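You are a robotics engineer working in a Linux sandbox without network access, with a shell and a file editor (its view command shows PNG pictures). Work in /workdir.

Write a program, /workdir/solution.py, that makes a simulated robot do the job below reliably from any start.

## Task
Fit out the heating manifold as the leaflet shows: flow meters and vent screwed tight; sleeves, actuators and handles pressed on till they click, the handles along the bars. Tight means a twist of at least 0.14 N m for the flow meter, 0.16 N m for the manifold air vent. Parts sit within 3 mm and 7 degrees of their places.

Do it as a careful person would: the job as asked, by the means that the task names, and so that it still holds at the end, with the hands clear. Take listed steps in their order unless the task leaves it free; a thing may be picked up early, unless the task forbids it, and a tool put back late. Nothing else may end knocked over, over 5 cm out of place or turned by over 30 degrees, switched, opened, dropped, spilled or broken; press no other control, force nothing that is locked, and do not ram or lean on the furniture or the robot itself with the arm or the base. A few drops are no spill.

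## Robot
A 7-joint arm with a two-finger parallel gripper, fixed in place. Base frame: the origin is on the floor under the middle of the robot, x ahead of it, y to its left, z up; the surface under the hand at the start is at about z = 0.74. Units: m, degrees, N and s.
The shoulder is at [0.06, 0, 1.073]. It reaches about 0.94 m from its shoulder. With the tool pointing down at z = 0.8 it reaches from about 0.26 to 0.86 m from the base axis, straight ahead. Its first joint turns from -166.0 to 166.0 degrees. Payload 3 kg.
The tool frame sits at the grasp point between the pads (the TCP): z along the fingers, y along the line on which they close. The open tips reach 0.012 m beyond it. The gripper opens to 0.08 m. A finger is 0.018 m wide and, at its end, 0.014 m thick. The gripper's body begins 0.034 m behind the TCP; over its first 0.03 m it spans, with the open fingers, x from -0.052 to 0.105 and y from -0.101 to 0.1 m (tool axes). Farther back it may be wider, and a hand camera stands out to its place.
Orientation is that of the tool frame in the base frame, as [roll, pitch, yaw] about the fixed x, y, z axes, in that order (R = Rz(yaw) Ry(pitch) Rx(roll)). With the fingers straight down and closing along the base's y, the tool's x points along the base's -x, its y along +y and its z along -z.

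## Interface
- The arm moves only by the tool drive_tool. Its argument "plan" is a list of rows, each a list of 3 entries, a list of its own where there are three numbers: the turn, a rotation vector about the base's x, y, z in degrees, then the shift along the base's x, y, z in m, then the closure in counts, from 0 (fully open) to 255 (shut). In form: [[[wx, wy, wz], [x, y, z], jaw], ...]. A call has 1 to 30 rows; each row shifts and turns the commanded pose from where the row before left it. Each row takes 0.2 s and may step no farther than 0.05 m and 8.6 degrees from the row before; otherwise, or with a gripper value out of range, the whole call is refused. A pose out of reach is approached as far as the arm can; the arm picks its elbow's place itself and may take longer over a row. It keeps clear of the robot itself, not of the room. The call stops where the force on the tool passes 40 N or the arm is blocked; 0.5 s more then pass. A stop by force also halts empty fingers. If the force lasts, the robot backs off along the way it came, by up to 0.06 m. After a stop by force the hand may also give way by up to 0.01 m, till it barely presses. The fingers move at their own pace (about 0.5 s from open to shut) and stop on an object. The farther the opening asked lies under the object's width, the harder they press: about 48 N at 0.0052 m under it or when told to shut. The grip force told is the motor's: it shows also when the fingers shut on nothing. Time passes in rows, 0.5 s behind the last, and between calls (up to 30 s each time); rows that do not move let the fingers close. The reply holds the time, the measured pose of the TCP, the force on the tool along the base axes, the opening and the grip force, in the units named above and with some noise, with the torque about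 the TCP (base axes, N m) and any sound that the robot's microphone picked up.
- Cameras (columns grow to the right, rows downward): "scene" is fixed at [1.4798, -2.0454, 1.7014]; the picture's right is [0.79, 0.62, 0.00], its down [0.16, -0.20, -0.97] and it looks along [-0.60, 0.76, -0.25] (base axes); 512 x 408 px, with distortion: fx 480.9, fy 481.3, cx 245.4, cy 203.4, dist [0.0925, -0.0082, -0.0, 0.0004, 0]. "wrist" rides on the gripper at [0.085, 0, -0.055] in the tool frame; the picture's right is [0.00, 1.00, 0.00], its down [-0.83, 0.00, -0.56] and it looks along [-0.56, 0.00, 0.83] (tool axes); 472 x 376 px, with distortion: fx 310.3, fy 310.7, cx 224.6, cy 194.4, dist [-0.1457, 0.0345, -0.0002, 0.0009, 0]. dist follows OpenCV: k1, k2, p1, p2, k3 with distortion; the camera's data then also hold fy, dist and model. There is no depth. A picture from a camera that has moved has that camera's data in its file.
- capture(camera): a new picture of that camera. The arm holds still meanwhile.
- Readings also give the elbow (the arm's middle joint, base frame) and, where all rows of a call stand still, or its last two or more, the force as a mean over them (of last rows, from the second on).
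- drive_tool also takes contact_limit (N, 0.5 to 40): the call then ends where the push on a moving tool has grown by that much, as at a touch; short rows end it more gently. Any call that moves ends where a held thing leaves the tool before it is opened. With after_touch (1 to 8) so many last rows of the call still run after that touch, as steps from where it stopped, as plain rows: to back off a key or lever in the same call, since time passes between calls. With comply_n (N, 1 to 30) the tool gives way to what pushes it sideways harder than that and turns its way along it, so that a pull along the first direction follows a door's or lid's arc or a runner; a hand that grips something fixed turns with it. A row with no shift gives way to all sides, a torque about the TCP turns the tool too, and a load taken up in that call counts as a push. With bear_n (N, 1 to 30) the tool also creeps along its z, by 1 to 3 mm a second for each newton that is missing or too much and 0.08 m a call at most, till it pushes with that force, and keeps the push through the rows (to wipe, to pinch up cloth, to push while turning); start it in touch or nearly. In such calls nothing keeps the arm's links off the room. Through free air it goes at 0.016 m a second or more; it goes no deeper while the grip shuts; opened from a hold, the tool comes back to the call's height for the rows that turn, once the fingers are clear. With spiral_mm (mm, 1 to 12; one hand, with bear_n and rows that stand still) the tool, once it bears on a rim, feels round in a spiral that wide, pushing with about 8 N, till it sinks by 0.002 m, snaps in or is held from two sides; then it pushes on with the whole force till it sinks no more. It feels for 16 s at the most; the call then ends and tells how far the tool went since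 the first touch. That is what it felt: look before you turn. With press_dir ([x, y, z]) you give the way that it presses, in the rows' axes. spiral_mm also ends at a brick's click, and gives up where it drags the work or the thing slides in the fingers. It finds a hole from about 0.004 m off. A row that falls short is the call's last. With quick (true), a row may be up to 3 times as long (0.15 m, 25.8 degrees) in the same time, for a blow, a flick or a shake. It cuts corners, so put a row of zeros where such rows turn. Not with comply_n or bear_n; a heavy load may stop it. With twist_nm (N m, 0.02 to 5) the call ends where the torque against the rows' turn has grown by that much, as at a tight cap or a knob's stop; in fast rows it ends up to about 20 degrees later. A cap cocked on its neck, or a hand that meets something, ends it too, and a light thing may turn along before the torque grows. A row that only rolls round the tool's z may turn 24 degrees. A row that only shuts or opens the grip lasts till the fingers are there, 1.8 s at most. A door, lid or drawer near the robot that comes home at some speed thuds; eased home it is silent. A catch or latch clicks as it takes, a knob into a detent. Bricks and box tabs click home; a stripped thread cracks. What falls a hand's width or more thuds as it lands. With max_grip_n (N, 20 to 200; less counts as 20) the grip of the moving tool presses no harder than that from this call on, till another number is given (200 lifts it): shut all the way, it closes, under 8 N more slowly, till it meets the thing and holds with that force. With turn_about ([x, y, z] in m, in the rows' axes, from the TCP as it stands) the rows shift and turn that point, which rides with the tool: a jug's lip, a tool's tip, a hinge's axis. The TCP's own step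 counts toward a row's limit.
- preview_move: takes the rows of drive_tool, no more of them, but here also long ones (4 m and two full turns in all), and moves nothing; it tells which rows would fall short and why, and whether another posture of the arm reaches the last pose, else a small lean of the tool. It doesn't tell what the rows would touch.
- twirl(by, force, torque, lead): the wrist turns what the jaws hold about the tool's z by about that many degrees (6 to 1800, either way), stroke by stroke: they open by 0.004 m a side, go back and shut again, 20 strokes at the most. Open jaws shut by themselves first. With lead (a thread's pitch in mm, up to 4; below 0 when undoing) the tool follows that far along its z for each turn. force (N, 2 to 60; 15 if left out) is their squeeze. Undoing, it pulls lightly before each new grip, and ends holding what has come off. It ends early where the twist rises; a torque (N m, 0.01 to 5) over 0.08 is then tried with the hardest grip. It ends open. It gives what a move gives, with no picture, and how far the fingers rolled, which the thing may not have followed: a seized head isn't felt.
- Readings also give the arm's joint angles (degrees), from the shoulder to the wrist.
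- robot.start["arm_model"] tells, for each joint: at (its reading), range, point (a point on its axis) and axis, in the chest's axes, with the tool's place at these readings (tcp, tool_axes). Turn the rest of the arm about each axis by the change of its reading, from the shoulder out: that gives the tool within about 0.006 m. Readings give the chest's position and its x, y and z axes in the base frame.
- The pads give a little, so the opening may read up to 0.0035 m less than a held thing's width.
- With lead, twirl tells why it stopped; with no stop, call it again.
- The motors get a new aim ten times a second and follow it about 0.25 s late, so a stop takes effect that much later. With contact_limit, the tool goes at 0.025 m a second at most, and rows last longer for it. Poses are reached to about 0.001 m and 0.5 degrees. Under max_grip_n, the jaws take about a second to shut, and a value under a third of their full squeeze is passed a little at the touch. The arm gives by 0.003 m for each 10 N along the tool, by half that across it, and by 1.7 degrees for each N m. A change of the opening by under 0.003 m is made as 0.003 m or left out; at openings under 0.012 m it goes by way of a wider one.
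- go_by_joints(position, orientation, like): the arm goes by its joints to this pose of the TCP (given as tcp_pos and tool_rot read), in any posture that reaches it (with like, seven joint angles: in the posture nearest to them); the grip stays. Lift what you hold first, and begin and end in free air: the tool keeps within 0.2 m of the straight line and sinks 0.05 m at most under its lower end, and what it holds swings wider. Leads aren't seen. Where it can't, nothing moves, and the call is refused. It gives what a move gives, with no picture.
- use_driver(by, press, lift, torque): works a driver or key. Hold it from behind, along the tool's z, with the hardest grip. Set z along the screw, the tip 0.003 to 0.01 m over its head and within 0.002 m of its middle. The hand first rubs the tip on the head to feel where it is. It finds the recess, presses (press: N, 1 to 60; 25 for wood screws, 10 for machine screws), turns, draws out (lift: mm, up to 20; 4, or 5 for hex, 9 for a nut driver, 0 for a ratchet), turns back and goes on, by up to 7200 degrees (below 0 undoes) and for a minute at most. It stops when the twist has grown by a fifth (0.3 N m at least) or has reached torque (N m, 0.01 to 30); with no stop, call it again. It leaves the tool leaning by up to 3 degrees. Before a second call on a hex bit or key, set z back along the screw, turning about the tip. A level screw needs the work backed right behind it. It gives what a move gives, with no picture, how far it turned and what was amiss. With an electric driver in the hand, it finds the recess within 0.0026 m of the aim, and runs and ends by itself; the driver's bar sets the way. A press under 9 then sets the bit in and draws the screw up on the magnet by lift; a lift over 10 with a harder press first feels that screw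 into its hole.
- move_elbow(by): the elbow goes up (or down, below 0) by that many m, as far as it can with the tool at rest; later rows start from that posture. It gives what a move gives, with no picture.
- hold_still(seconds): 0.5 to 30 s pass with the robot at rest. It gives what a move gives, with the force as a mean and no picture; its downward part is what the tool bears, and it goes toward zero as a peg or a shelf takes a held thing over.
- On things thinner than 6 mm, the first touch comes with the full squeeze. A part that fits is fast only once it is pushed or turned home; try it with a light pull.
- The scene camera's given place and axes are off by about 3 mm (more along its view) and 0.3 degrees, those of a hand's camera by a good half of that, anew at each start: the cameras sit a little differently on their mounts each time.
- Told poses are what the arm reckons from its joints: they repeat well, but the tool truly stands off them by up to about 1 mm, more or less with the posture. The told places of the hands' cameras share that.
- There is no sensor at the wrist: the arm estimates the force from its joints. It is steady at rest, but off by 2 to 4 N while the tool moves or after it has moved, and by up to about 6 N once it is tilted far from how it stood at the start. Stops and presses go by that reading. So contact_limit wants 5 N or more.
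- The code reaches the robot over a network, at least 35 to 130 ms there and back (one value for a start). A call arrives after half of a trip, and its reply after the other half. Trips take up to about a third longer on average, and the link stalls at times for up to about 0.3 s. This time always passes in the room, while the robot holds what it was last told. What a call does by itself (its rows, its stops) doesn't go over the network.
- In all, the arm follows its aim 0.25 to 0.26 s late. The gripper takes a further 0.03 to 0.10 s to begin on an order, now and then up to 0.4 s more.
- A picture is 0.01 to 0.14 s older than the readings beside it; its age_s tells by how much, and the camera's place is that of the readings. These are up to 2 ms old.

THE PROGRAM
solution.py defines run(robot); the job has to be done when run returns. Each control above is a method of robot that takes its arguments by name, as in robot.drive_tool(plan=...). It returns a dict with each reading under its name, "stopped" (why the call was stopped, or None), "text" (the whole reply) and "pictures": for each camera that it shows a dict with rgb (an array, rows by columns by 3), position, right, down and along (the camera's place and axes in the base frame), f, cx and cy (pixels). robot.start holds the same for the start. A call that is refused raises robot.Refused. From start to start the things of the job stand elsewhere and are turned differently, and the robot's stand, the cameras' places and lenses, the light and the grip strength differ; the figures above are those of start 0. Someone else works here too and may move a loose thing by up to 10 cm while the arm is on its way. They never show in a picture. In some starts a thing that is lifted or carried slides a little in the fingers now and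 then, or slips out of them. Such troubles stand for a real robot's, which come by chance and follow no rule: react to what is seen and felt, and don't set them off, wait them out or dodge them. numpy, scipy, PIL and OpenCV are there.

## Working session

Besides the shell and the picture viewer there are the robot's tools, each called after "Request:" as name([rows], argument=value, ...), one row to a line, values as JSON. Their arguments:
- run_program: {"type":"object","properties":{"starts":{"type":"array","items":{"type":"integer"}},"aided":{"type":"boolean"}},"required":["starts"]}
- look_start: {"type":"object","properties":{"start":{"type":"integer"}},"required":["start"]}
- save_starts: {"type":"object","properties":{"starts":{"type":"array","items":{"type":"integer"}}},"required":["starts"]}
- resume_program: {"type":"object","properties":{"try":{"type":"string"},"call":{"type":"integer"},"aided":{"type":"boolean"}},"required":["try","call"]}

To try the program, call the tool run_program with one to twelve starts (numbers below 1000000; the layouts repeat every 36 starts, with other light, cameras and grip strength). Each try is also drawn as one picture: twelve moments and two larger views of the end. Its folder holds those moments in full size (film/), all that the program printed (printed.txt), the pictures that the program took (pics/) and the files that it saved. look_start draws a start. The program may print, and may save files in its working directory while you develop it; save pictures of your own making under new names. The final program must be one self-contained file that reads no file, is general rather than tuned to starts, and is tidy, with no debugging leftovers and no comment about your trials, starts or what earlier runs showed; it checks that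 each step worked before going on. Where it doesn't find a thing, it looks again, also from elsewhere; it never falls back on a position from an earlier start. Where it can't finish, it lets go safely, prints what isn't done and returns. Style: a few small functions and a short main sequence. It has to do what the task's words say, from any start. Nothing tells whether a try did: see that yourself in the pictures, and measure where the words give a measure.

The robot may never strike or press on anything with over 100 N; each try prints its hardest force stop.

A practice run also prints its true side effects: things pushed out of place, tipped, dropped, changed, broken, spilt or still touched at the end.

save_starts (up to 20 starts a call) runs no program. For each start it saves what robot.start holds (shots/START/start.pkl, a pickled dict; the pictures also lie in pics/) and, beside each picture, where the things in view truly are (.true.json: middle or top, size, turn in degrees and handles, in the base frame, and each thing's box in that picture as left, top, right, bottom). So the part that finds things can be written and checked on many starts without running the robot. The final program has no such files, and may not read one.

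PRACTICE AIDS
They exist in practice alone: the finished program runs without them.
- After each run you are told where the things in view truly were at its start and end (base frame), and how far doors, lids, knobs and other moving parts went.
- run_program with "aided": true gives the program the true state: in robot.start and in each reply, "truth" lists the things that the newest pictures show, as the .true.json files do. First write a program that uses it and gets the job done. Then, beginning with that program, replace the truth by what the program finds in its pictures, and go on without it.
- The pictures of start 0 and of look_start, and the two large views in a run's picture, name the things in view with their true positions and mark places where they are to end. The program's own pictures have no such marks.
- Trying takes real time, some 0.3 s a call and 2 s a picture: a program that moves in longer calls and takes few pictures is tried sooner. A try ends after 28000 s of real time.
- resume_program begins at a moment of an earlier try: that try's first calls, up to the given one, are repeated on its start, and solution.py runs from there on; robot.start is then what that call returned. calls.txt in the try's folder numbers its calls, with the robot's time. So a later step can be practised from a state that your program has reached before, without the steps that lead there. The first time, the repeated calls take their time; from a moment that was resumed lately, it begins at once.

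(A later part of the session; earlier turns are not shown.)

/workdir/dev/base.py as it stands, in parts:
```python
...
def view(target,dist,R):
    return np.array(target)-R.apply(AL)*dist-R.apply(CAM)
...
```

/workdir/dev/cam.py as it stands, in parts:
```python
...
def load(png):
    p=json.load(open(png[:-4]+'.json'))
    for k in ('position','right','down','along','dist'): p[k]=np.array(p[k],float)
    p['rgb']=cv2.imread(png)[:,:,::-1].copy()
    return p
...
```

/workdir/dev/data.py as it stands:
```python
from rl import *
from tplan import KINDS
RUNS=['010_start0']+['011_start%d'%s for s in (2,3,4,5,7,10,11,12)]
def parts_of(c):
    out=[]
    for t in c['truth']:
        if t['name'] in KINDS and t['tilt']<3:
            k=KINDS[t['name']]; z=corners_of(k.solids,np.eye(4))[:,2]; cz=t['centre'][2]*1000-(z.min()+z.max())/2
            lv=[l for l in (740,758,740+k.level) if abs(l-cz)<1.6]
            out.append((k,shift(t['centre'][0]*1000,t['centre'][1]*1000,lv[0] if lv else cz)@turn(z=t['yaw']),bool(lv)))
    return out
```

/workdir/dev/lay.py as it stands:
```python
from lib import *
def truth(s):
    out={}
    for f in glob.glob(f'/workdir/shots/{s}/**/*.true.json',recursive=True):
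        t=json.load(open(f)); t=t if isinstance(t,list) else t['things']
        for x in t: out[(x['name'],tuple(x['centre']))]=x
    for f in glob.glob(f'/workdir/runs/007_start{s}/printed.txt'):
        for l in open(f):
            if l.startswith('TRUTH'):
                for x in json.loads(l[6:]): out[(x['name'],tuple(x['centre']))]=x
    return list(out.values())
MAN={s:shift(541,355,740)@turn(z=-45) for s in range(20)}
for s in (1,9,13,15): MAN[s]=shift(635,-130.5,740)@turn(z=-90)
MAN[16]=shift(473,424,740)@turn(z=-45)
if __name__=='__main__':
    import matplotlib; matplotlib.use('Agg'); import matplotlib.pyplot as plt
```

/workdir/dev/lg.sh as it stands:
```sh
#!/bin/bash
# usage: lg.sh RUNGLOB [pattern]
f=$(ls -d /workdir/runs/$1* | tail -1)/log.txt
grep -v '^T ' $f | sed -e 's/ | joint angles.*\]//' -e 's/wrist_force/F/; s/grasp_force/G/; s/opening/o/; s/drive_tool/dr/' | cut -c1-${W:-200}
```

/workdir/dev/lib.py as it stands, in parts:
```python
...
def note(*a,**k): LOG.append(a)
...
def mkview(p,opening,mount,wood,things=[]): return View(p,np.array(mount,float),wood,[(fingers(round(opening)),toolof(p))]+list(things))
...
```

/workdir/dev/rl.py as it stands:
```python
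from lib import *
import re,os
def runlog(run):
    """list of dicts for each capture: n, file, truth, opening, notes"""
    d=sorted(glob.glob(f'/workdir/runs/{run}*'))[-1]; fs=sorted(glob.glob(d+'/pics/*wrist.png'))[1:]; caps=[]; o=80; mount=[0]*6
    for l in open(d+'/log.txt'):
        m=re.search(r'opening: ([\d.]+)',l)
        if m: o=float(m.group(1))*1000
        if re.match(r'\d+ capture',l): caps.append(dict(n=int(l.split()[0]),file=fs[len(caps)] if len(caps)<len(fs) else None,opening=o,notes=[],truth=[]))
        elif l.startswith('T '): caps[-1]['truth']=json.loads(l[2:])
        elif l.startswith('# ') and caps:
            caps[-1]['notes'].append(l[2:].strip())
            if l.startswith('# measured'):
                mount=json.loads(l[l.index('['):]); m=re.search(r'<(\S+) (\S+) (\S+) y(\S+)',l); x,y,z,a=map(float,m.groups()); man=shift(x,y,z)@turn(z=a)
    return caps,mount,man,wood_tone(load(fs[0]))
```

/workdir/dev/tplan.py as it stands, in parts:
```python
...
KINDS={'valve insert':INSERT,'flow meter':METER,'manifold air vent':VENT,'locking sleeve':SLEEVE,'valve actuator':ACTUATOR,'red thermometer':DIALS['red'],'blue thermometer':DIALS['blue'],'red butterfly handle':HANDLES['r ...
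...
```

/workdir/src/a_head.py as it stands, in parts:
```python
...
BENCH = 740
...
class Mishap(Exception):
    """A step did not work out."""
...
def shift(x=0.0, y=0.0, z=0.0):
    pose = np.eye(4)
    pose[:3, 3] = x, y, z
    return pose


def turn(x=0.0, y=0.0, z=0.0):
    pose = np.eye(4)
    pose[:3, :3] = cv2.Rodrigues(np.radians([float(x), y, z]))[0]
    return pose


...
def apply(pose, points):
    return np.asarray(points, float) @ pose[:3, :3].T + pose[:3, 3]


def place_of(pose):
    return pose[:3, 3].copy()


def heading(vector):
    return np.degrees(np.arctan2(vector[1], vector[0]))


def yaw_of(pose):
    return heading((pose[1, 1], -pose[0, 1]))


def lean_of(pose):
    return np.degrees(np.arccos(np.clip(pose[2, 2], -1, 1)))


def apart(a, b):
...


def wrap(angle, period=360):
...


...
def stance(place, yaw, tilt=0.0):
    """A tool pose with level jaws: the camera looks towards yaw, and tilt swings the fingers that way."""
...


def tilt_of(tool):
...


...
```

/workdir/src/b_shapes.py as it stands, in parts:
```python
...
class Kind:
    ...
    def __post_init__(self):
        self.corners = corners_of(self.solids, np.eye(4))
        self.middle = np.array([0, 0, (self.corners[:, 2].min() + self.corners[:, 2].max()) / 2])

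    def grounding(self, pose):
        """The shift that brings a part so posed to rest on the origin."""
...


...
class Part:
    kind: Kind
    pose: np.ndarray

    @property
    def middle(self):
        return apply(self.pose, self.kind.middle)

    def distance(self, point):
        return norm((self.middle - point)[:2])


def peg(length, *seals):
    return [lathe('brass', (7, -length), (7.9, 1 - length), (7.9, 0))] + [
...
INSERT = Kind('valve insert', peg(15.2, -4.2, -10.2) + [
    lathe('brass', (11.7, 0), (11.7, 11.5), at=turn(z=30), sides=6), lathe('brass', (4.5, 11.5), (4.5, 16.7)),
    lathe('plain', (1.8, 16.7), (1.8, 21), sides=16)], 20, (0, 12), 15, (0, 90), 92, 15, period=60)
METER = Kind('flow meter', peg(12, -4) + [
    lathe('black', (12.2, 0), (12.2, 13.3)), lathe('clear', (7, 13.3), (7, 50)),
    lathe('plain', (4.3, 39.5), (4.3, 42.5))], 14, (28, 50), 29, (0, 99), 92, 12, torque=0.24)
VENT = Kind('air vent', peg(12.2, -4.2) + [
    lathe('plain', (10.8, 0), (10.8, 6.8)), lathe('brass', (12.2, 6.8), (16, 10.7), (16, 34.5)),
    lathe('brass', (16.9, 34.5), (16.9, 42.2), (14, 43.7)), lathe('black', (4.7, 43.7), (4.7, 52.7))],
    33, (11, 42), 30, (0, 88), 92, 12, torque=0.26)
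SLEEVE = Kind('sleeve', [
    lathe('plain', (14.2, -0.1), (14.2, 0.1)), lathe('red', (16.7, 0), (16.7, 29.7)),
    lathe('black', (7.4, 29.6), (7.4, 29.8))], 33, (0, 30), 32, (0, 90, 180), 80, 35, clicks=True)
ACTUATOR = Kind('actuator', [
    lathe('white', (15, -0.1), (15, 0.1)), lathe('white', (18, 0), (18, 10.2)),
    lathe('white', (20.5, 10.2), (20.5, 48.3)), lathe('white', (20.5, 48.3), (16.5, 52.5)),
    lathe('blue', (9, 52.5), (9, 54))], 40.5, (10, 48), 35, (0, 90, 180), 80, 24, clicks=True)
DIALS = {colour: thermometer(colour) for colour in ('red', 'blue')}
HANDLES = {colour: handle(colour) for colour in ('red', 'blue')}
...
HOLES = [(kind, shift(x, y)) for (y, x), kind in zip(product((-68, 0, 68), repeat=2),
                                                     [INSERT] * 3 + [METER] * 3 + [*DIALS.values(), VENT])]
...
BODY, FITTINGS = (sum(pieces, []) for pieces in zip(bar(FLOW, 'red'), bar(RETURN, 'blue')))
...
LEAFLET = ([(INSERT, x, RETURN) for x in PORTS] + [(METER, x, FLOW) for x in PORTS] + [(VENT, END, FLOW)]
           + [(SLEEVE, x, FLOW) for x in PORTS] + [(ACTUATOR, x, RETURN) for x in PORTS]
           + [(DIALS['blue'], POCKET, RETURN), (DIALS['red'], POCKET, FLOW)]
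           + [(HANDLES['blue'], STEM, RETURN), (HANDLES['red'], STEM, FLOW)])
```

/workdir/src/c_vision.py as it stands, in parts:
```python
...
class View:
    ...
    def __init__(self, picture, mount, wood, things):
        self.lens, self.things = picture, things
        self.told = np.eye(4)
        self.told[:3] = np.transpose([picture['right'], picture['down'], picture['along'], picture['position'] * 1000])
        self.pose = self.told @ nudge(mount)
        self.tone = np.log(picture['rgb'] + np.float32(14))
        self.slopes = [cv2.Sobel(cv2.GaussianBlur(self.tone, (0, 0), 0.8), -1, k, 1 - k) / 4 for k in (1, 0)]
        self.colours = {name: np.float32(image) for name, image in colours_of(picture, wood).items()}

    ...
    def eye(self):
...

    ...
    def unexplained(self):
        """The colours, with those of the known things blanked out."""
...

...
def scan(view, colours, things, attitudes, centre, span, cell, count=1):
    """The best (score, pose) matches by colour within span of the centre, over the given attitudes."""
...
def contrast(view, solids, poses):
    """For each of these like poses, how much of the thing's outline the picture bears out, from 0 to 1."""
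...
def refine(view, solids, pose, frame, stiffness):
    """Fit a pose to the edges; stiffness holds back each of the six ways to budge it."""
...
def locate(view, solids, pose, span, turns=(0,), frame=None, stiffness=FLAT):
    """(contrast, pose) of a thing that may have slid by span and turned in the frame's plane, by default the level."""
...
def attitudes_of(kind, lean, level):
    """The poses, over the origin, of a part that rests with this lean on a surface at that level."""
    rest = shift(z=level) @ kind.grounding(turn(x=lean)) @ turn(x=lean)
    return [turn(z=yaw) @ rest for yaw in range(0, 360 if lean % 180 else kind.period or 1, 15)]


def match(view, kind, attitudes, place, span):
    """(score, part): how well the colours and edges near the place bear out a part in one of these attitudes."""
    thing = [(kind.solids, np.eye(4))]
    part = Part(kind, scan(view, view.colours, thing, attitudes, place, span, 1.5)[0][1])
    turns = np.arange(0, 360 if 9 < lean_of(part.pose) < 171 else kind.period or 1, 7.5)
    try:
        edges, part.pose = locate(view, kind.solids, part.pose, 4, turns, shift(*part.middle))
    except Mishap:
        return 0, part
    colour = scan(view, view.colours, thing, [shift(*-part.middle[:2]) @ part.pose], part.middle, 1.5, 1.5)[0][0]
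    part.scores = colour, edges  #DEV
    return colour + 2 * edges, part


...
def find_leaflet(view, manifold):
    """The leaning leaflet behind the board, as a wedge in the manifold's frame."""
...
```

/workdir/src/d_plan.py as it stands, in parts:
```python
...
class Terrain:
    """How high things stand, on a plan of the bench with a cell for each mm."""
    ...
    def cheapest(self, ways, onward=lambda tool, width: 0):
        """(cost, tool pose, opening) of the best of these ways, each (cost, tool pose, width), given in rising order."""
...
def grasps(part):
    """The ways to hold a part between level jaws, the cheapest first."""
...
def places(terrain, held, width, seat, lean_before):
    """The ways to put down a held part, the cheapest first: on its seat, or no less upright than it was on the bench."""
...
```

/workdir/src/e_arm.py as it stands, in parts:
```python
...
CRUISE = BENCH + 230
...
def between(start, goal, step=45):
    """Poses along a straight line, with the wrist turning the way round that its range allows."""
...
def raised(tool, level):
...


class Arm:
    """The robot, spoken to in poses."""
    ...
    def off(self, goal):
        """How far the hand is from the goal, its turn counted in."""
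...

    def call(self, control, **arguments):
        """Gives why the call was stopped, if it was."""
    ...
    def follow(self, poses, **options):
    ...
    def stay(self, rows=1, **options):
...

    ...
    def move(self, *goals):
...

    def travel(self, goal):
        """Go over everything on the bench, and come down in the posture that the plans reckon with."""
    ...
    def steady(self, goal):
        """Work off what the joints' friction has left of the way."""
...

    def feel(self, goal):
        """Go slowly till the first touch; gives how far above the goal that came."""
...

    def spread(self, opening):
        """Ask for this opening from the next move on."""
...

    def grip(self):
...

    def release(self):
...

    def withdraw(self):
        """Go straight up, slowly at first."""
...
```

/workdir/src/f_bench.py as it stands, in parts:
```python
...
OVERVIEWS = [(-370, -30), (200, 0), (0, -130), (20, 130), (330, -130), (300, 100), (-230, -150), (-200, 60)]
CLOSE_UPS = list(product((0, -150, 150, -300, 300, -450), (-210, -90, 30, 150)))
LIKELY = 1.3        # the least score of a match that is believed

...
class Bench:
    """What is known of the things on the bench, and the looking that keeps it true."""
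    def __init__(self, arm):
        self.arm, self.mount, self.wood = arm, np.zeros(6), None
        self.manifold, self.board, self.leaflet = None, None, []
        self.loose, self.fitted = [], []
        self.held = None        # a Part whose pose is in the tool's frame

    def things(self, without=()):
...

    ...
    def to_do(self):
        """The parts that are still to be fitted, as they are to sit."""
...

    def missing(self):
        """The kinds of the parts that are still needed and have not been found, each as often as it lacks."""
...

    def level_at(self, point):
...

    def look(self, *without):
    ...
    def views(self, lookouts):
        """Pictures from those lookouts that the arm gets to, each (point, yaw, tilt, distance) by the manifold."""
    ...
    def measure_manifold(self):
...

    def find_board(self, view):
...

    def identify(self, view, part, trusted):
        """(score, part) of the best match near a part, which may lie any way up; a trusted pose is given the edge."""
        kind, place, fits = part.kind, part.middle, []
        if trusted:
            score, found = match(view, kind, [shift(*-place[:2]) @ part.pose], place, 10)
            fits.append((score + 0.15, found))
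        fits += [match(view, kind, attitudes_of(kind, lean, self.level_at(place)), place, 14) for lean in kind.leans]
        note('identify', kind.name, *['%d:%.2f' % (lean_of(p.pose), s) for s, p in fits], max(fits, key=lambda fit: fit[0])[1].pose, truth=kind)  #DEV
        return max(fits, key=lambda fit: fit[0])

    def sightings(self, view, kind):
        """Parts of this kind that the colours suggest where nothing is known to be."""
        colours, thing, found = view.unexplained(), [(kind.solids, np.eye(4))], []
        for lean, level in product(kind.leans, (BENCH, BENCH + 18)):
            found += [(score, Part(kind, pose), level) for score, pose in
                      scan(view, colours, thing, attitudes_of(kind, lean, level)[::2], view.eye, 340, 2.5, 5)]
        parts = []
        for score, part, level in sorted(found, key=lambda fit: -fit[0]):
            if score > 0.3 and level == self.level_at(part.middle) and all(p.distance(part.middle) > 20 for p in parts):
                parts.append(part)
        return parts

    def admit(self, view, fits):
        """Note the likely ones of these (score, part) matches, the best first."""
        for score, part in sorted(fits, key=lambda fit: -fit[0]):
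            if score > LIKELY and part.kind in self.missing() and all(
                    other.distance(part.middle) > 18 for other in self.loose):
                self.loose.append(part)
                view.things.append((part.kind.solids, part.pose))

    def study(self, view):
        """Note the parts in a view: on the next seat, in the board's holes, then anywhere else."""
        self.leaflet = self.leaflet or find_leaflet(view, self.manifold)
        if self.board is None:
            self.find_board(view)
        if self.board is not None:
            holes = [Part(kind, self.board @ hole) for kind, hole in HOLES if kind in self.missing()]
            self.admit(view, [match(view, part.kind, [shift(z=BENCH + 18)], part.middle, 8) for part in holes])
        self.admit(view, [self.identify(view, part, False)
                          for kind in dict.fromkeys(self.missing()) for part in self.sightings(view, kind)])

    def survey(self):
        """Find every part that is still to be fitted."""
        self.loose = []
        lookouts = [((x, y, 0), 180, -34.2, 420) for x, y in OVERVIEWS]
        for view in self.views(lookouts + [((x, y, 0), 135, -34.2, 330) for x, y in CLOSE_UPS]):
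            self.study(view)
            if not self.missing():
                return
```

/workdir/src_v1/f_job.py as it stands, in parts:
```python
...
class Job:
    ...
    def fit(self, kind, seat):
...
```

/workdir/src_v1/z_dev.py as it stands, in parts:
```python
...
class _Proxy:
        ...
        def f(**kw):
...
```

```bash
cd /workdir && python3 - <<'EOF'
s=open('src/c_vision.py').read()
s=s.replace('''def match(view, kind, attitudes, place, span):
    """(score, part): how well the colours and edges near the place bear out a part in one of these attitudes."""''','''def match(view, kind, attitudes, place, span, swing=180):
    """(score, part): how well the colours and edges near the place bear out a part in about such an attitude."""''')
s=s.replace('''    turns = np.arange(0, 360 if 9 < lean_of(part.pose) < 171 else kind.period or 1, 7.5)
''','''    swing = swing if 20 < lean_of(part.pose) < 160 else kind.period / 2
    turns = np.arange(-swing, swing + 1, 7.5)
''')
open('src/c_vision.py','w').write(s)
s=open('src/f_bench.py').read()
s=s.replace("[shift(*-place[:2]) @ part.pose], place, 10)","[shift(*-place[:2]) @ part.pose], place, 10, 15)")
open('src/f_bench.py','w').write(s)
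EOF
cd dev && cat > tsurvey.py <<'EOF'
from data import *
class A: pass
def report(b,truths):
    T=[t for t in truths.values() if t['name'] in KINDS and t['centre'][2]>0.7]; out=[]; used=set()
    for p in b.loose:
        d=[norm(np.array(t['centre'])*1000-p.middle)+100*(KINDS[t['name']] is not p.kind) for t in T]; i=int(np.argmin(d)); used.add(i)
        ok=d[i]<6 and abs(T[i]['tilt']-lean_of(p.pose))<6
        if not ok: out.append('WRONG %s l%.0f d%.0f(t%d) %s at %s'%(p.kind.name,lean_of(p.pose),d[i],T[i]['tilt'],np.round(p.scores,2),p.middle.round()))
    out+=['MISS %s t%d %s'%(t['name'],t['tilt'],t['centre']) for i,t in enumerate(T) if i not in used]
    return '%d found, min %.2f; '%(len(b.loose),min([p.scores[0]+2*p.scores[1] for p in b.loose]+[9]))+'; '.join(out)
for run in sys.argv[1:]:
    caps,mount,man,wood=runlog(run); man=shift(*man[:2,3],740)@turn(z=yaw_of(man))
    groups=[[]]
    for c in caps:
        if not c['file']: continue
        p=load(c['file'])
        if 1140<p['position'][2]*1000<1180 and p['along'][2]<-0.99: groups[-1].append((c,p))
        elif groups[-1]: groups.append([])
    groups=[g for g in groups if g]
    for g in ([groups[0],groups[-1]] if run.startswith('012') else groups[:1]):
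        b=Bench(A()); b.manifold=man; truths={}; t0=time.time()
        for c,p in g:
            for t in c['truth']: truths[t['name'],tuple(np.round(np.array(t['centre'])*50))]=t
            v=mkview(p,80,mount,wood,b.things()); b.study(v)
            if not b.missing(): break
        print(run,g[0][0]['n'],len(g),'%.0fs'%(time.time()-t0),report(b,truths),flush=True)
EOF
(python3 tsurvey.py 012_start36 012_start41 010_start0 011_start2 011_start3 011_start4 011_start5 > /tmp/i0.txt 2>&1 &); python3 tsurvey.py 012_start46 012_start47 011_start7 011_start10 011_start11 011_start12 > /tmp/i1.txt 2>&1; sleep 30; cat /tmp/i0.txt /tmp/i1.txt
```

```text
012_start36 20 8 29s 17 found, min 1.49; 
Traceback (most recent call last):
  File "/workdir/dev/tsurvey.py", line 26, in <module>
    print(run,g[0][0]['n'],len(g),'%.0fs'%(time.time()-t0),report(b,truths),flush=True)
                                                           ~~~~~~^^^^^^^^^^
  File "/workdir/dev/tsurvey.py", line 6, in report
    d=[norm(np.array(t['centre'])*1000-p.middle)+100*(KINDS[t['name']] is not p.kind) for t in T]; i=int(np.argmin(d)); used.add(i)
                                                                                                         ~~~~~~~~~^^^
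ValueError: attempt to get argmin of an empty sequence
012_start46 21 2 28s 17 found, min 1.50; 
012_start46 181 4 81s 14 found, min 1.44; WRONG flow meter l0 d7(t0) [0.41 0.52] at [241. 493. 771.]; WRONG actuator l180 d25(t90) [0.65 0.4 ] at [332. 338. 785.]; WRONG valve insert l90 d119(t88) [0.56 0.45] at [392. 306. 770.]; WRONG flow meter l0 d20(t0) [0.3  0.59] at [318. 456. 789.]; MISS valve insert t90 [0.217, 0.336, 0.75]; MISS flow meter t99 [0.301, 0.352, 0.751]
012_start47 22 8 26s 17 found, min 1.38; 
Traceback (most recent call last):
  File "/workdir/dev/tsurvey.py", line 26, in <module>
    print(run,g[0][0]['n'],len(g),'%.0fs'%(time.time()-t0),report(b,truths),flush=True)
                                                           ~~~~~~^^^^^^^^^^
  File "/workdir/dev/tsurvey.py", line 6, in report
    d=[norm(np.array(t['centre'])*1000-p.middle)+100*(KINDS[t['name']] is not p.kind) for t in T]; i=int(np.argmin(d)); used.add(i)
                                                                                                         ~~~~~~~~~^^^
ValueError: attempt to get argmin of an empty sequence
```

```bash
cd /workdir/dev && python3 - <<'EOF'
s=open('tsurvey.py').read()
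s=s.replace("    groups=[g for g in groups if g]\n","    groups=[g for g in groups if g]; board=None\n    if run.startswith('012'): groups=[groups[0]]+[g for g in groups[1:] if len(g)==4 and g[0][0]['truth']][-1:]\n")
s=s.replace("([groups[0],groups[-1]] if run.startswith('012') else groups[:1])","(groups if run.startswith('012') else groups[:1])")
s=s.replace("b.manifold=man;","b.manifold=man; b.board=board;").replace("        print(run","        board=b.board; print(run")
open('tsurvey.py','w').write(s)
EOF
for r in 36 47; do W=150 ./lg.sh 012_start$r | tail -4; cat ../runs/012_start$r/printed.txt | tail -3; done
(python3 tsurvey.py 012_start36 012_start41 010_start0 011_start2 011_start3 011_start4 011_start5 > /tmp/i0.txt 2>&1 &); python3 tsurvey.py 012_start46 012_start47 011_start7 011_start10 011_start11 011_start12 > /tmp/i1.txt 2>&1; sleep 40; cat /tmp/i0.txt /tmp/i1.txt
```

```text
191 capture
192 dr {'plan': 7} t=295.0 p=[512.8, 385.3, 1067.2] r=[179.9, -33.9, -45.0] F: [0.1, -1.9, 2.9] | o: 0.08 | G: 0.1
193 go_by_joints {'position': [0.5128, 0.3853, 1.0672], 'orientation': [179.9, -33.9, -45.0], 'like': [49.63484103063177, 10.035363044403063, 0.0, 108
194 capture
real 747 s
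183 capture
184 dr {'plan': 7} t=273.9 p=[514.1, 384.0, 1066.7] r=[179.8, -34.1, -44.9] F: [0.4, 2.8, -1.4] | o: 0.08 | G: 0.0
185 go_by_joints {'position': [0.5141, 0.384, 1.0667], 'orientation': [179.8, -34.1, -44.9], 'like': [49.78904218189504, 10.137643005449844, 0.0, 109.
186 capture
real 724 s
012_start36 20 8 28s 17 found, min 1.49; 
012_start41 21 8 28s 17 found, min 1.46; WRONG red thermometer l0 d6(t0) [0.57 0.63] at [248. 724. 757.]
012_start41 188 4 68s 14 found, min 1.32; MISS valve insert t0 [0.209, 0.596, 0.761]; MISS flow meter t0 [0.292, 0.645, 0.777]
010_start0 14 2 30s 17 found, min 1.43; 
011_start2 14 8 26s 17 found, min 1.36; 
011_start3 14 8 31s 17 found, min 1.47; 
011_start4 14 2 31s 17 found, min 1.36; WRONG valve insert l0 d16(t0) [0.81 0.33] at [107. 542. 776.]
011_start5 14 8 29s 17 found, min 1.46; 
012_start46 21 2 27s 17 found, min 1.50; 
012_start46 181 4 85s 14 found, min 1.33; WRONG valve insert l90 d116(t88) [0.6  0.37] at [392. 303. 752.]; MISS valve insert t90 [0.217, 0.336, 0.75]; MISS flow meter t99 [0.301, 0.352, 0.751]
012_start47 22 8 26s 17 found, min 1.38; 
011_start7 14 8 29s 17 found, min 1.48; 
011_start10 14 8 31s 17 found, min 1.44; WRONG valve insert l0 d16(t0) [0.8  0.32] at [156. 464. 776.]
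011_start11 14 8 32s 17 found, min 1.39; WRONG red thermometer l0 d6(t0) [0.62 0.68] at [296. 721. 757.]; WRONG valve insert l0 d17(t0) [0.84 0.27] at [183. 652. 776.]
011_start12 14 7 28s 17 found, min 1.54; WRONG red handle l180 d1(t0) [0.81 0.46] at [725. 244. 751.]
```

```bash
cd /workdir && python3 - <<'EOF'
s=open('src/b_shapes.py').read()
s=s.replace('''    def distance(self, point):
        return norm((self.middle - point)[:2])
''','''    def distance(self, point):
        """How far the point lies outside the part, seen from above."""
        plan = cv2.convexHull(np.float32(apply(self.pose, self.kind.corners)[:, :2]))
        return -cv2.pointPolygonTest(plan, (float(point[0]), float(point[1])), True)
''')
s=s.replace('''        self.middle = np.array(''','''        self.head = [solid for solid in self.solids if solid.corners[:, 2].max() > 0.5]
        self.middle = np.array(''')
open('src/b_shapes.py','w').write(s)
s=open('src/c_vision.py').read()
s=s.replace('''    rest = shift(z=level) @ kind.grounding(turn(x=lean)) @ turn(x=lean)
''','''    in_hole = level > BENCH and not lean
    rest = shift(z=level) @ (np.eye(4) if in_hole else kind.grounding(turn(x=lean)) @ turn(x=lean))
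''')
s=s.replace('''    thing = [(kind.solids, np.eye(4))]
    part =''','''    thing = [(kind.head if lean_of(attitudes[0]) < 20 else kind.solids, np.eye(4))]
    part =''')
open('src/c_vision.py','w').write(s)
s=open('src/f_bench.py').read()
a=s.index("    def identify("); b=s.index("    def survey(")
s=s[:a]+'''    def identify(self, view, part, trusted):
        """(score, part) of the best match near a part, whichever way up; upright and as trusted are the likeliest."""
        kind, place = part.kind, part.middle
        fits = [(match(view, kind, attitudes_of(kind, lean, self.level_at(place)), place, 14), not lean)
                for lean in kind.leans]
        if trusted:
            fits.append((match(view, kind, [shift(*-place[:2]) @ part.pose], place, 10, 15), True))
        note('identify', kind.name, *['%d:%.2f' % (lean_of(p.pose), s) for (s, p), _ in fits], max(fits, key=lambda fit: fit[0][0] + 0.15 * fit[1])[0][1].pose, truth=kind)  #DEV
        return max(((score + 0.15 * likely, found) for (score, found), likely in fits), key=lambda fit: fit[0])

    def sightings(self, view, kind):
        """Parts of this kind that the colours suggest where nothing is known to be."""
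        colours, thing, found = view.unexplained(), [(kind.solids, np.eye(4))], []
        for lean, level in product(kind.leans, (BENCH, BENCH + 18)):
            found += [(score, Part(kind, pose), level) for score, pose in
                      scan(view, colours, thing, attitudes_of(kind, lean, level)[::2], view.eye, 340, 2.5, 5)]
        parts = []
        for score, part, level in sorted(found, key=lambda fit: -fit[0]):
            if score > 0.3 and level == self.level_at(part.middle) and all(p.distance(part.middle) > 3 for p in parts):
                parts.append(part)
        return parts

    def admit(self, view, fits):
        """Note the likely ones of these (score, part) matches, the best first."""
        for score, part in sorted(fits, key=lambda fit: -fit[0]):
            free = all(other.distance(part.middle) > 5 < part.distance(other.middle) for other in self.loose)
            if score > LIKELY and free and part.kind in self.missing():
                self.loose.append(part)
                view.things.append((part.kind.solids, part.pose))

    def study(self, view):
        """Note the parts that a view shows: first in the board's holes, then anywhere else."""
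        self.leaflet = self.leaflet or find_leaflet(view, self.manifold)
        if self.board is None:
            self.find_board(view)
        if self.board is not None:
            holes = [Part(kind, self.board @ hole) for kind, hole in HOLES if kind in self.missing()]
            self.admit(view, [self.identify(view, part, False) for part in holes])
        self.admit(view, [self.identify(view, part, False)
                          for kind in dict.fromkeys(self.missing()) for part in self.sightings(view, kind)])

'''+s[b:]
s=s.replace("LIKELY = 1.3 ","LIKELY = 1.35")
open('src/f_bench.py','w').write(s)
EOF
cd dev; sed -i "s/min %.2f; '%(len(b.loose),min(\[p.scores\[0\]+2\*p.scores\[1\] for p in b.loose\]+\[9\]))/min %s; '%(len(b.loose),sorted([(round(float(p.scores[0]+2*p.scores[1]),2),p.kind.name[-6:]) for p in b.loose])[:3])/" tsurvey.py
(python3 tsurvey.py 012_start36 012_start41 010_start0 011_start2 011_start3 011_start4 011_start5 > /tmp/i0.txt 2>&1 &); python3 tsurvey.py 012_start46 012_start47 011_start7 011_start10 011_start11 011_start12 > /tmp/i1.txt 2>&1; sleep 45; cat /tmp/i0.txt /tmp/i1.txt
```

```text
012_start36 20 8 28s 17 found, min [(1.53, 'insert'), (1.54, ' meter'), (1.54, 'insert')]; 
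012_start41 21 8 30s 17 found, min [(1.46, 'insert'), (1.48, 'insert'), (1.64, ' meter')]; WRONG red thermometer l0 d6(t0) [0.57 0.63] at [248. 724. 757.]
012_start41 188 4 63s 15 found, min [(1.24, ' meter'), (1.25, ' meter'), (1.26, 'insert')]; WRONG blue thermometer l0 d6(t180) [0.21 0.9 ] at [479. 126. 754.]; WRONG valve insert l0 d10(t90) [0.69 0.28] at [265. 407. 758.]; WRONG flow meter l0 d26(t99) [0.54 0.35] at [368. 384. 771.]; WRONG flow meter l0 d219(t0) [0.62 0.32] at [280. 146. 771.]; MISS valve insert t0 [0.209, 0.596, 0.761]; MISS flow meter t0 [0.292, 0.645, 0.777]
010_start0 14 2 33s 17 found, min [(1.47, 'insert'), (1.64, 'insert'), (1.64, 'insert')]; 
011_start2 14 8 31s 17 found, min [(1.38, 'insert'), (1.39, ' meter'), (1.41, 'insert')]; 
011_start3 14 8 37s 17 found, min [(1.51, 'insert'), (1.52, 'insert'), (1.56, ' meter')]; 
011_start4 14 2 37s 17 found, min [(1.31, 'insert'), (1.38, 'insert'), (1.5, 'insert')]; 
011_start5 14 8 40s 17 found, min [(1.46, 'insert'), (1.48, 'insert'), (1.48, 'insert')]; 
012_start46 21 2 28s 17 found, min [(1.56, 'insert'), (1.6, 'insert'), (1.66, 'insert')]; 
012_start46 181 4 62s 16 found, min [(1.22, ' meter'), (1.25, 'insert'), (1.37, 'insert')]; WRONG valve insert l0 d15(t90) [0.23 0.51] at [439.  80. 758.]; WRONG flow meter l0 d221(t0) [0.58 0.32] at [522. 425. 771.]; MISS flow meter t99 [0.301, 0.352, 0.751]
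012_start47 22 8 26s 17 found, min [(1.38, 'r vent'), (1.4, 'insert'), (1.49, ' meter')]; 
011_start7 14 8 29s 17 found, min [(1.45, 'insert'), (1.5, 'insert'), (1.59, ' meter')]; 
011_start10 14 8 33s 17 found, min [(1.33, 'insert'), (1.49, 'insert'), (1.5, ' meter')]; 
011_start11 14 8 57s 17 found, min [(1.34, 'insert'), (1.4, 'insert'), (1.44, ' meter')]; WRONG red thermometer l0 d6(t0) [0.62 0.68] at [296. 721. 757.]
011_start12 14 7 34s 17 found, min [(1.49, 'insert'), (1.53, 'insert'), (1.6, ' meter')]; 
```

```bash
cd /workdir && python3 - <<'EOF'
s=open('src/c_vision.py').read()
s=s.replace("    return colour + 2 * edges, part","    return min(colour + 2 * edges, 4.5 * colour), part")
open('src/c_vision.py','w').write(s)
s=open('src/f_bench.py').read()
s=s.replace('''whichever way up; upright and as trusted are the likeliest."""''','''whichever way up it lies; likely ways get a bonus."""''')
s=s.replace("place, 14), not lean)","place, 14), kind.clicks and not lean)")
s=s.replace("self.identify(view, part, False) for part in holes","self.identify(view, part, True) for part in holes")
s=s.replace('''            if score > LIKELY and free and part.kind in self.missing():''','''            doubts = sum(other.kind is part.kind and other.distance(part.middle) < 0 for other in self.refuted)
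            if score - 0.25 * doubts > LIKELY and free and part.kind in self.missing():''')
s=s.replace('''        self.loose, self.fitted = [], []
''','''        self.loose, self.fitted, self.refuted = [], [], []
''')
a=s.index("    def survey(")
s=s[:a]+'''    def on_seat(self, view):
        """(score, part) of the best match for the next part on its seat, fastened or not."""
        goal = self.to_do()[0]
        fits = [match(view, goal.kind, [shift(*-goal.middle[:2], lift) @ goal.pose], goal.middle, 2)
                for lift in (0, 2.5, 5)]
        note('on seat', goal.kind.name, *['%.2f+%.2f' % getattr(p, 'scores', (0, 0)) for s, p in fits])  #DEV
        return max(fits, key=lambda fit: fit[0])

    def survey(self):
        """Find every part that is still to be fitted; failing that, start afresh, as the board may have moved."""
        lookouts = [((x, y, 0), 180, -34.2, 420) for x, y in OVERVIEWS]
        lookouts += [((x, y, 0), 135, -34.2, 330) for x, y in CLOSE_UPS]
        for _ in range(2):
            self.loose = []
            for view in self.views([(apply(inv(self.manifold), self.to_do()[0].middle), 180, -10, 170)]):
                score, part = self.on_seat(view)
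                self.loose += [part] * int(score > SEATED)
            for view in self.views(lookouts):
                self.study(view)
                if not self.missing():
                    return
            if self.to_do()[0].kind not in self.missing():
                return
            self.board, self.refuted = None, []
'''
s=s.replace("LIKELY = 1.35       # the least score of a match that is believed","LIKELY, SEATED = 1.35, 1.5      # the least scores of a match that is believed, anywhere and on a seat")
open('src/f_bench.py','w').write(s)
EOF
grep -n "SEATED" src/f_bench.py | head -2
cat > src/g_job.py <<'EOF'


# ---------------------------------------------------------------- handling

IN_HAND = (0.4, 0.4, 0.5, 2, 9, 0.3)


def approach(bench, part, seat):
    """Hover over the part till a close look and the planned grasp agree; gives that grasp and its opening."""
    terrain, hovered = bench.terrain(part), None
    for _ in range(5):
        cost, tool, opening = plan(terrain, part, seat)
        if tool is None:
            raise Mishap(f'there is no room to take the {part.kind.name}')
        note('plan', part.kind.name, cost, tool, tilt_of(tool), opening)  #DEV
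        if hovered is not None and apart(tool, hovered) < 12 and lean_of(inv(hovered) @ tool) < 25:
            return tool, opening
        bench.arm.spread(max(opening, 45))
        bench.arm.travel(shift(z=65) @ tool)
        score, seen = bench.identify(bench.look(part), part, True)
        if score < LIKELY:
            bench.refuted.append(part)
            raise Mishap(f'the {part.kind.name} is not where it was seen')
        part.pose, hovered = seen.pose, tool
    raise Mishap(f'the {part.kind.name} does not show clearly')


def take(bench, part, seat):
    """Pick a part up with a hold that suits the way on to the seat; gives the hold's width."""
    arm, (tool, opening) = bench.arm, approach(bench, part, seat)
    if arm.off(shift(z=65) @ tool) > 15:
        arm.travel(shift(z=65) @ tool)
    arm.spread(opening)
    arm.move(shift(z=65) @ tool, shift(z=45) @ tool)
    arm.steady(shift(z=45) @ tool)
    if arm.feel(tool) > 3:
        raise Mishap(f'something is in the way of the {part.kind.name}')
    pose = inv(arm.pose) @ part.pose
    arm.grip()
    if not opening - 24 < arm.opening < opening - 3:
        raise Mishap(f'the jaws missed the {part.kind.name}')
    arm.withdraw()
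    bench.loose.remove(part)
    bench.held = Part(part.kind, squared(pose, part.kind))


def squared(pose, kind):
    """A part's pose in the tool's frame once the pads have centred it and set it square."""
    slant = turn(y=heading(pose[2::-2, 2]))
    spin = heading((inv(slant) @ pose)[:, 0])
    spin -= wrap(spin, 90) if kind.period == 180 else 0
    return shift(*apply(pose, kind.middle) * (1, 0, 1)) @ slant @ turn(z=spin) @ shift(*-kind.middle)


def see_held(bench, view, slack):
    """Correct the held part's pose if it has slid between the pads by more than the slack."""
    held, tool = bench.held, bench.arm.pose
    kind, pose, frame = held.kind, tool @ held.pose, tool @ turn(x=90)
    before = contrast(view, kind.solids, refine(view, kind.solids, pose, frame, (2, 2, 2, 5, 9, 5))[None])[0]
    score, seen = max((locate(view, kind.solids, pose @ turn(z=spin), 12, (slant - 3, slant, slant + 3), frame, IN_HAND)
                       for slant in range(-18, 19, 9) for spin in (0, 30)[:1 + (kind is INSERT)]), key=lambda fit: fit[0])
    slid = max(norm(apply(seen, (0, 0, z)) - apply(pose, (0, 0, z))) for z in (kind.corners[:, 2].min(), 20))
    note('held', score, seen, 'before', before, 'slid', slid, 'lean', lean_of(inv(pose) @ seen), truth=kind)  #DEV
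    if slid > slack and score > max(before + slack / 50, 0.35):
        print(f'The {kind.name} has slid by {slid:.0f} mm between the pads.')
        held.pose = squared(inv(tool) @ seen, kind)
        return True
    return False


def carry(bench, seat, lean_before, slack):
    """Bring the held part over its place and look at it; gives the tool pose for putting it there."""
    arm, terrain = bench.arm, bench.terrain()
    for _ in range(3):
        held = bench.held
        _, tool, _ = terrain.cheapest(places(terrain, held, arm.opening, seat, lean_before))
        if tool is None:
            raise Mishap(f'there is no room to put down the {held.kind.name}')
        arm.travel(shift(z=held.kind.entry + 45) @ tool)
        view = bench.look()
        if not see_held(bench, view, slack):
            break
        slack = 3
    else:
        raise Mishap(f'the {held.kind.name} does not stay put between the pads')
    if seat is None or apart(tool @ held.pose, seat) > 1:
        return tool, False
    manifold = refine(view, FITTINGS, bench.manifold, seat, (1, 1, 5, 500, 500, 20))
    note('seat', contrast(view, FITTINGS, manifold[None])[0], inv(seat) @ manifold @ inv(bench.manifold) @ seat)  #DEV
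    return manifold @ inv(bench.manifold) @ tool, True


def touch_down(arm, tool, clearance):
    """Come down to the pose from that far above; gives how much of the way is left at the first touch."""
    above = shift(z=clearance) @ tool
    arm.move(raised(tool, arm.pose[2, 3]), above)
    arm.steady(above)
    return arm.feel(shift(z=-3) @ tool) - 3


def insert(arm, kind, tool):
    """Let the held part down on its seat, feeling round for the way in where it catches."""
    slack = 7 if kind.torque else 3.5
    gap = touch_down(arm, tool, kind.entry + 7)
    note('gap', gap, place_of(arm.pose) - place_of(tool))  #DEV
    if gap > slack:
        arm.stay(3, bear_n=12, spiral_mm=4, press_dir=[0, 0, -1])
        gap = arm.feel(shift(z=tool[2, 3] - 3 - arm.pose[2, 3]) @ arm.pose) - 3
        note('gap', gap, place_of(arm.pose) - place_of(tool))  #DEV
    if not arm.clicked and (gap > slack + 1 or apart(arm.pose, tool) > 7 or arm.opening < 3):
        raise Mishap(f'the {kind.name} does not go in')


def press(arm, kind):
    """Push the held part home till it clicks."""
    for _ in range(2):
        if not arm.clicked:
            arm.stay(14, bear_n=30, press_dir=[0, 0, -1])
    if not arm.clicked:
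        arm.follow(between(arm.pose, shift(z=-6) @ arm.pose, 0.5))
    if not arm.clicked:
        raise Mishap(f'the {kind.name} does not click')


def screw(arm, kind, seat):
    """Twirl the part that stands in its port till it is tight."""
    tool = stance(apply(seat, (0, 0, kind.grip + 5)), yaw_of(seat) + 180)
    if arm.off(tool) > 12:
        arm.travel(shift(z=45) @ tool)
    arm.feel(tool)
    for _ in range(6):
        arm.steady(shift(*(tool - arm.pose)[:2, 3]) @ arm.pose)
        stopped = arm.call('twirl', by=900, force=20, torque=kind.torque, lead=1.5)
        arm.spread(kind.width + 11)
        note('twirl', stopped, arm.pose)  #DEV
        if stopped and 'torque asked' in stopped:
            return
    raise Mishap(f'the {kind.name} does not come tight')


def deliver(bench, seat, lean_before):
    """Bring the held part on to its seat, or else down on the bench; gives whether it is on the seat."""
    arm, kind = bench.arm, bench.held.kind
    for place, slack in ((seat, 3), (seat, 0), (None, 3), (None, 3)):
        try:
            arm.clicked = False
            tool, seated = carry(bench, place, lean_before if place is not None else 180, slack)
            if seated:
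                insert(arm, kind, tool)
                if kind.clicks:
                    press(arm, kind)
            elif touch_down(arm, tool, 20) > 15:
                raise Mishap(f'something is under the {kind.name}')
            return seated
        except Mishap as trouble:
            if arm.opening < 3:
                raise
            print(f'Trying again, as {trouble}.')
            note('RETRY', trouble)  #DEV
            arm.withdraw()
    raise Mishap(f'the {kind.name} cannot be put down')


def put(bench, seat, lean_before):
    """Fit the held part and check it, or else leave it on the bench to be taken anew."""
    arm, seated = bench.arm, deliver(bench, seat, lean_before)
    part, bench.held = Part(bench.held.kind, arm.pose @ bench.held.pose), None
    kind = part.kind
    arm.release()
    if not seated:
        bench.loose.append(part)
        return arm.withdraw()
    if kind.torque:
        screw(arm, kind, seat)
    arm.move(shift(z=25) @ arm.pose)
    arm.spread(80)
    arm.move(shift(z=45) @ arm.pose)
    if not (kind.clicks or kind.torque):
        if abs(tilt_of(arm.pose)) > 15:
            arm.travel(stance(apply(seat, (0, 0, 85)), yaw_of(seat) + 180))
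        if bench.on_seat(bench.look())[0] < SEATED:
            raise Mishap(f'the {kind.name} is not on its seat')
    else: bench.on_seat(bench.look())  #DEV
    bench.fitted.append(Part(kind, shift(*place_of(seat)) @ turn(z=heading(part.pose[:, 0]))))


# ---------------------------------------------------------------- the job

def awkward(bench):
    """A loose part to bring forward now, as the arm could not get at it over the fitted manifold."""
    later = [(part.kind.solids, part.pose) for part in bench.to_do()]
    for part in bench.loose:
        if part.kind.clicks and part.kind is not bench.to_do()[0].kind and not part.handy:
            terrain = Terrain(bench.things([part]) + later, bench.manifold)
            part.handy = terrain.cheapest(way for way in grasps(part) if way[0] < 60)[0] < np.inf
            if not part.handy and plan(bench.terrain(part), part, None)[0] < np.inf:
                return part
    return None


def choose(bench):
    """The part to move next and its seat, or None for the bench."""
    goal = bench.to_do()[0]
    parts = [part for part in bench.loose if part.kind is goal.kind]
    parts = [part for part in parts if apart(part.pose, goal.pose) < 10] or parts
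    if not parts:
        raise Mishap(f'no {goal.kind.name} is to be seen')
    early = awkward(bench)
    if early:
        return early, None
    costs = [plan(bench.terrain(part), part, goal.pose)[0] for part in parts]
    if min(costs) < np.inf:
        return parts[np.argmin(costs)], goal.pose
    for other, part in sorted(product(bench.loose, parts), key=lambda pair: pair[0].distance(pair[1].middle)):
        if 0 < other.distance(part.middle) < 130 and plan(bench.terrain(other), other, None)[0] < np.inf:
            return other, None
    raise Mishap(f'there is no room to take the {goal.kind.name}')


def free_hand(bench):
    """Let go of anything between the fingers, no higher than over what it stands on, and go up."""
    arm = bench.arm
    if bench.held and arm.opening > 3:
        arm.feel(shift(z=BENCH + 12 - arm.pose[2, 3]) @ arm.pose)
    bench.held = None
    arm.release()
    arm.follow(between(arm.pose, raised(arm.pose, CRUISE), 20))


def fit_out(bench):
    """Move part after part till the leaflet's steps are done, looking afresh after each mishap."""
    stalled = 0
    while bench.to_do() and stalled < 16:
        done = len(bench.fitted)
        try:
            part, seat = choose(bench)
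            take(bench, part, seat)
            put(bench, seat, lean_of(part.pose))
        except Mishap as trouble:
            print(f'Looking again, as {trouble}.')
            note('MISHAP', trouble)  #DEV
            stalled += 1
            free_hand(bench)
            bench.survey()
        stalled = 0 if len(bench.fitted) > done else stalled + 1


def run(robot):
    bench = Bench(Arm(robot))
    try:
        bench.measure_manifold()
        bench.survey()
        fit_out(bench)
    except Mishap as trouble:
        print(f'Stopped, as {trouble}.')
    free_hand(bench)
    left = [kind.name for kind, _, _ in LEAFLET[len(bench.fitted):]]
    print('Not fitted: ' + ', '.join(left) if left else 'The manifold is fitted out.')
EOF
python3 - <<'EOF'
s=open('/workdir/src/b_shapes.py').read()
s=s.replace('''    pose: np.ndarray

    @property''','''    pose: np.ndarray
    handy: bool = False     # known to stay within easy reach

    @property''')
open('/workdir/src/b_shapes.py','w').write(s)
EOF
cat > dev/tplan.py <<'EOF'
from lay import *
KINDS={'valve insert':INSERT,'flow meter':METER,'manifold air vent':VENT,'locking sleeve':SLEEVE,'valve actuator':ACTUATOR,'red thermometer':DIALS['red'],'blue thermometer':DIALS['blue'],'red butterfly handle':HANDLES['red'],'blue butterfly handle':HANDLES['blue']}
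def world(s):
    j=Bench(None); j.manifold=MAN[s]; T=truth(s)
    for t in T:
        if t['name'] in KINDS:
            k=KINDS[t['name']]; p=Part(k,shift(t['centre'][0]*1000,t['centre'][1]*1000,740 if k.clicks else 758)@turn(z=t['yaw']))
            if all(apart(p.pose,q.pose)>9 for q in j.loose): j.loose.append(p)
    v=[p for p in j.loose if p.kind is VENT]
    if v:
        j.board=v[0].pose@shift(-68,-68)
        for n,(k,h) in enumerate(HOLES):
            if not any(apart(p.pose,j.board@h)<9 for p in j.loose): j.loose.append(Part(k,j.board@h@turn(z=17*n*(k is INSERT))))
    return j
def simulate(j,upto=17):
    out=[]; n=0
    while len(j.fitted)<upto and n<45:
        n+=1; goal=j.to_do()[0]
        try: part,seat=choose(j)
        except Mishap as e:
            out.append('!!'+goal.kind.name[-6:] if 'room' in str(e) else '-'); ps=[p for p in j.loose if p.kind is goal.kind]
            if ps: j.loose.remove(ps[0])
            j.fitted.append(goal); continue
        c,tool,o=plan(j.terrain(part),part,seat); held=Part(part.kind,squared(inv(tool)@part.pose,part.kind)); j.loose.remove(part); t=j.terrain()
        w=part.kind.width if o<part.kind.width+20 else 56
        c2,t2,_=t.cheapest(places(t,held,w,seat,lean_of(part.pose)))
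        if t2 is None: out.append('??'); j.fitted.append(goal); continue
        p=t2@held.pose; on=seat is not None and apart(p,seat)<1
        out.append('%s%s%s%s'%('' if on else '*',part.kind.name.split()[-1][:3],'(%.0f>%.0f l%.0f)'%(tilt_of(tool),tilt_of(t2),lean_of(p)) if abs(tilt_of(tool))+abs(tilt_of(t2))>1 else '',':%.0f'%(c-c2) if c-c2>35 else '')+('/%.0f'%c2 if on and c2>20 else ''))
        if on: j.fitted.append(goal)
        else:
            k=part.kind; lean=min(k.leans,key=lambda l:abs(l-lean_of(p))); m=Part(k,p).middle
            a=turn(z=heading(p[:,0])) @ turn(x=lean) if lean%180==0 else turn(z=heading(p[:,2])+90)@turn(x=lean)
            j.loose.append(Part(k,shift(m[0],m[1],740)@k.grounding(a)@a))
    return ' '.join(out)
if __name__=='__main__':
  for s in map(int,sys.argv[1:]):
    j=world(s); t0=time.time(); print(s,simulate(j),'%.0fs'%(time.time()-t0),flush=True)
EOF
cd dev; (python3 tplan.py 0 2 4 6 8 10 12 14 16 18 > /tmp/i0.txt 2>&1 &); python3 tplan.py 1 3 5 7 9 11 13 15 17 19 > /tmp/i1.txt 2>&1; sleep 20; cat /tmp/i0.txt /tmp/i1.txt | sort -n
```

```text
8:LIKELY, SEATED = 1.35, 1.5      # the least scores of a match that is believed, anywhere and on a seat
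159:                self.loose += [part] * int(score > SEATED)
0 *act(10>10 l0):79 *act(-30>-30 l0):118 ins ins ins met met met ven sle sle sle act act act the the han han(-10>-10 l0):87 40s
1 *sle(-10>-10 l0):91 *act(-20>-20 l0):97 ins ins ins met met met ven sle sle sle act act !!tuator the the - han 112s
2 *sle(-20>-20 l0):128 *act(-40>-40 l0):126 ins ins ins met met met ven sle sle sle act act act the the han han(-10>-10 l0):79 33s
3 *act(10>10 l0):74 ins ins ins:42 met met met ven sle sle sle act act act the the han han 31s
4 - - - - - - - *act(10>10 l0):75 *act(10>10 l0):86 sle sle sle act act act - - han !!handle 41s
5 *sle(-20>-20 l0):100 *act(-20>-20 l0):98 *sle *act(-20>-20 l0):87 ins ins ins met met met ven sle sle sle act act act the the han han 57s
6 *act(10>10 l0):89 *act(-20>-20 l0):87 *sle(10>10 l0):72 *act(-45>-45 l0):157 ins ins ins met met met ven sle sle sle act act act the the han han 62s
7 *act(-30>-30 l0):120 *act(-40>-40 l0):122 *han(-40>-40 l0):139 ins ins ins met met met ven sle sle sle act act act the the han han 36s
8 *act(-20>-20 l0):93 *act(10>10 l0):84 ins ins ins met met met ven sle sle sle act act act the the han *han:45 han 38s
9 *act(10>10 l0):78 *sle(-10>-10 l0):87 *act(-30>-30 l0):116 *han(-20>-20 l0):142 ins ins ins met met met ven sle sle sle act act act the the - han 46s
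10 *sle(10>10 l0):73 *act(-30>-30 l0):97 *act(-20>-20 l0):94 ins ins ins met met met ven sle sle sle act act act the the - han 44s
11 *act(-20>-20 l0):87 *sle(10>10 l0):73 *act(-40>-40 l0):119 ins ins ins met met met ven sle sle sle act act act the the han han 46s
12 *sle *act(-55>-55 l0):179 ins ins ins met met met ven sle sle sle act act act the the han han 34s
13 *act(-30>-30 l0):126 *act(-40>-40 l0):128 *han:86 ins ins ins met met met ven sle sle sle act act act the the han han 36s
14 - - - - - - - *act(10>10 l0):77 *act(-20>-20 l0):93 *act(-20>-20 l0):90 sle sle *sle(-30>-30 l0):139 sle act act act - - han han 63s
15 *act(-20>-20 l0):95 *han(-30>-30 l0):141 ins ins ins met met met ven sle sle sle act act act the the - han 26s
16 *act(10>10 l0):74 *act(10>10 l0):78 ins ins:52 *met *met *ven !!insert met met met ven sle sle sle act act act the the han *han:47 han 101s
17 *act(10>10 l0):81 *act(-20>-20 l0):94 *act(-20>-20 l0):97 ins ins ins met met met ven sle sle sle act act act the the han *han:58 han 53s
19 *sle(-10>-10 l0):77 *act(-30>-30 l0):97 ins ins ins met met met ven sle sle sle act act act the the han han 35s
```

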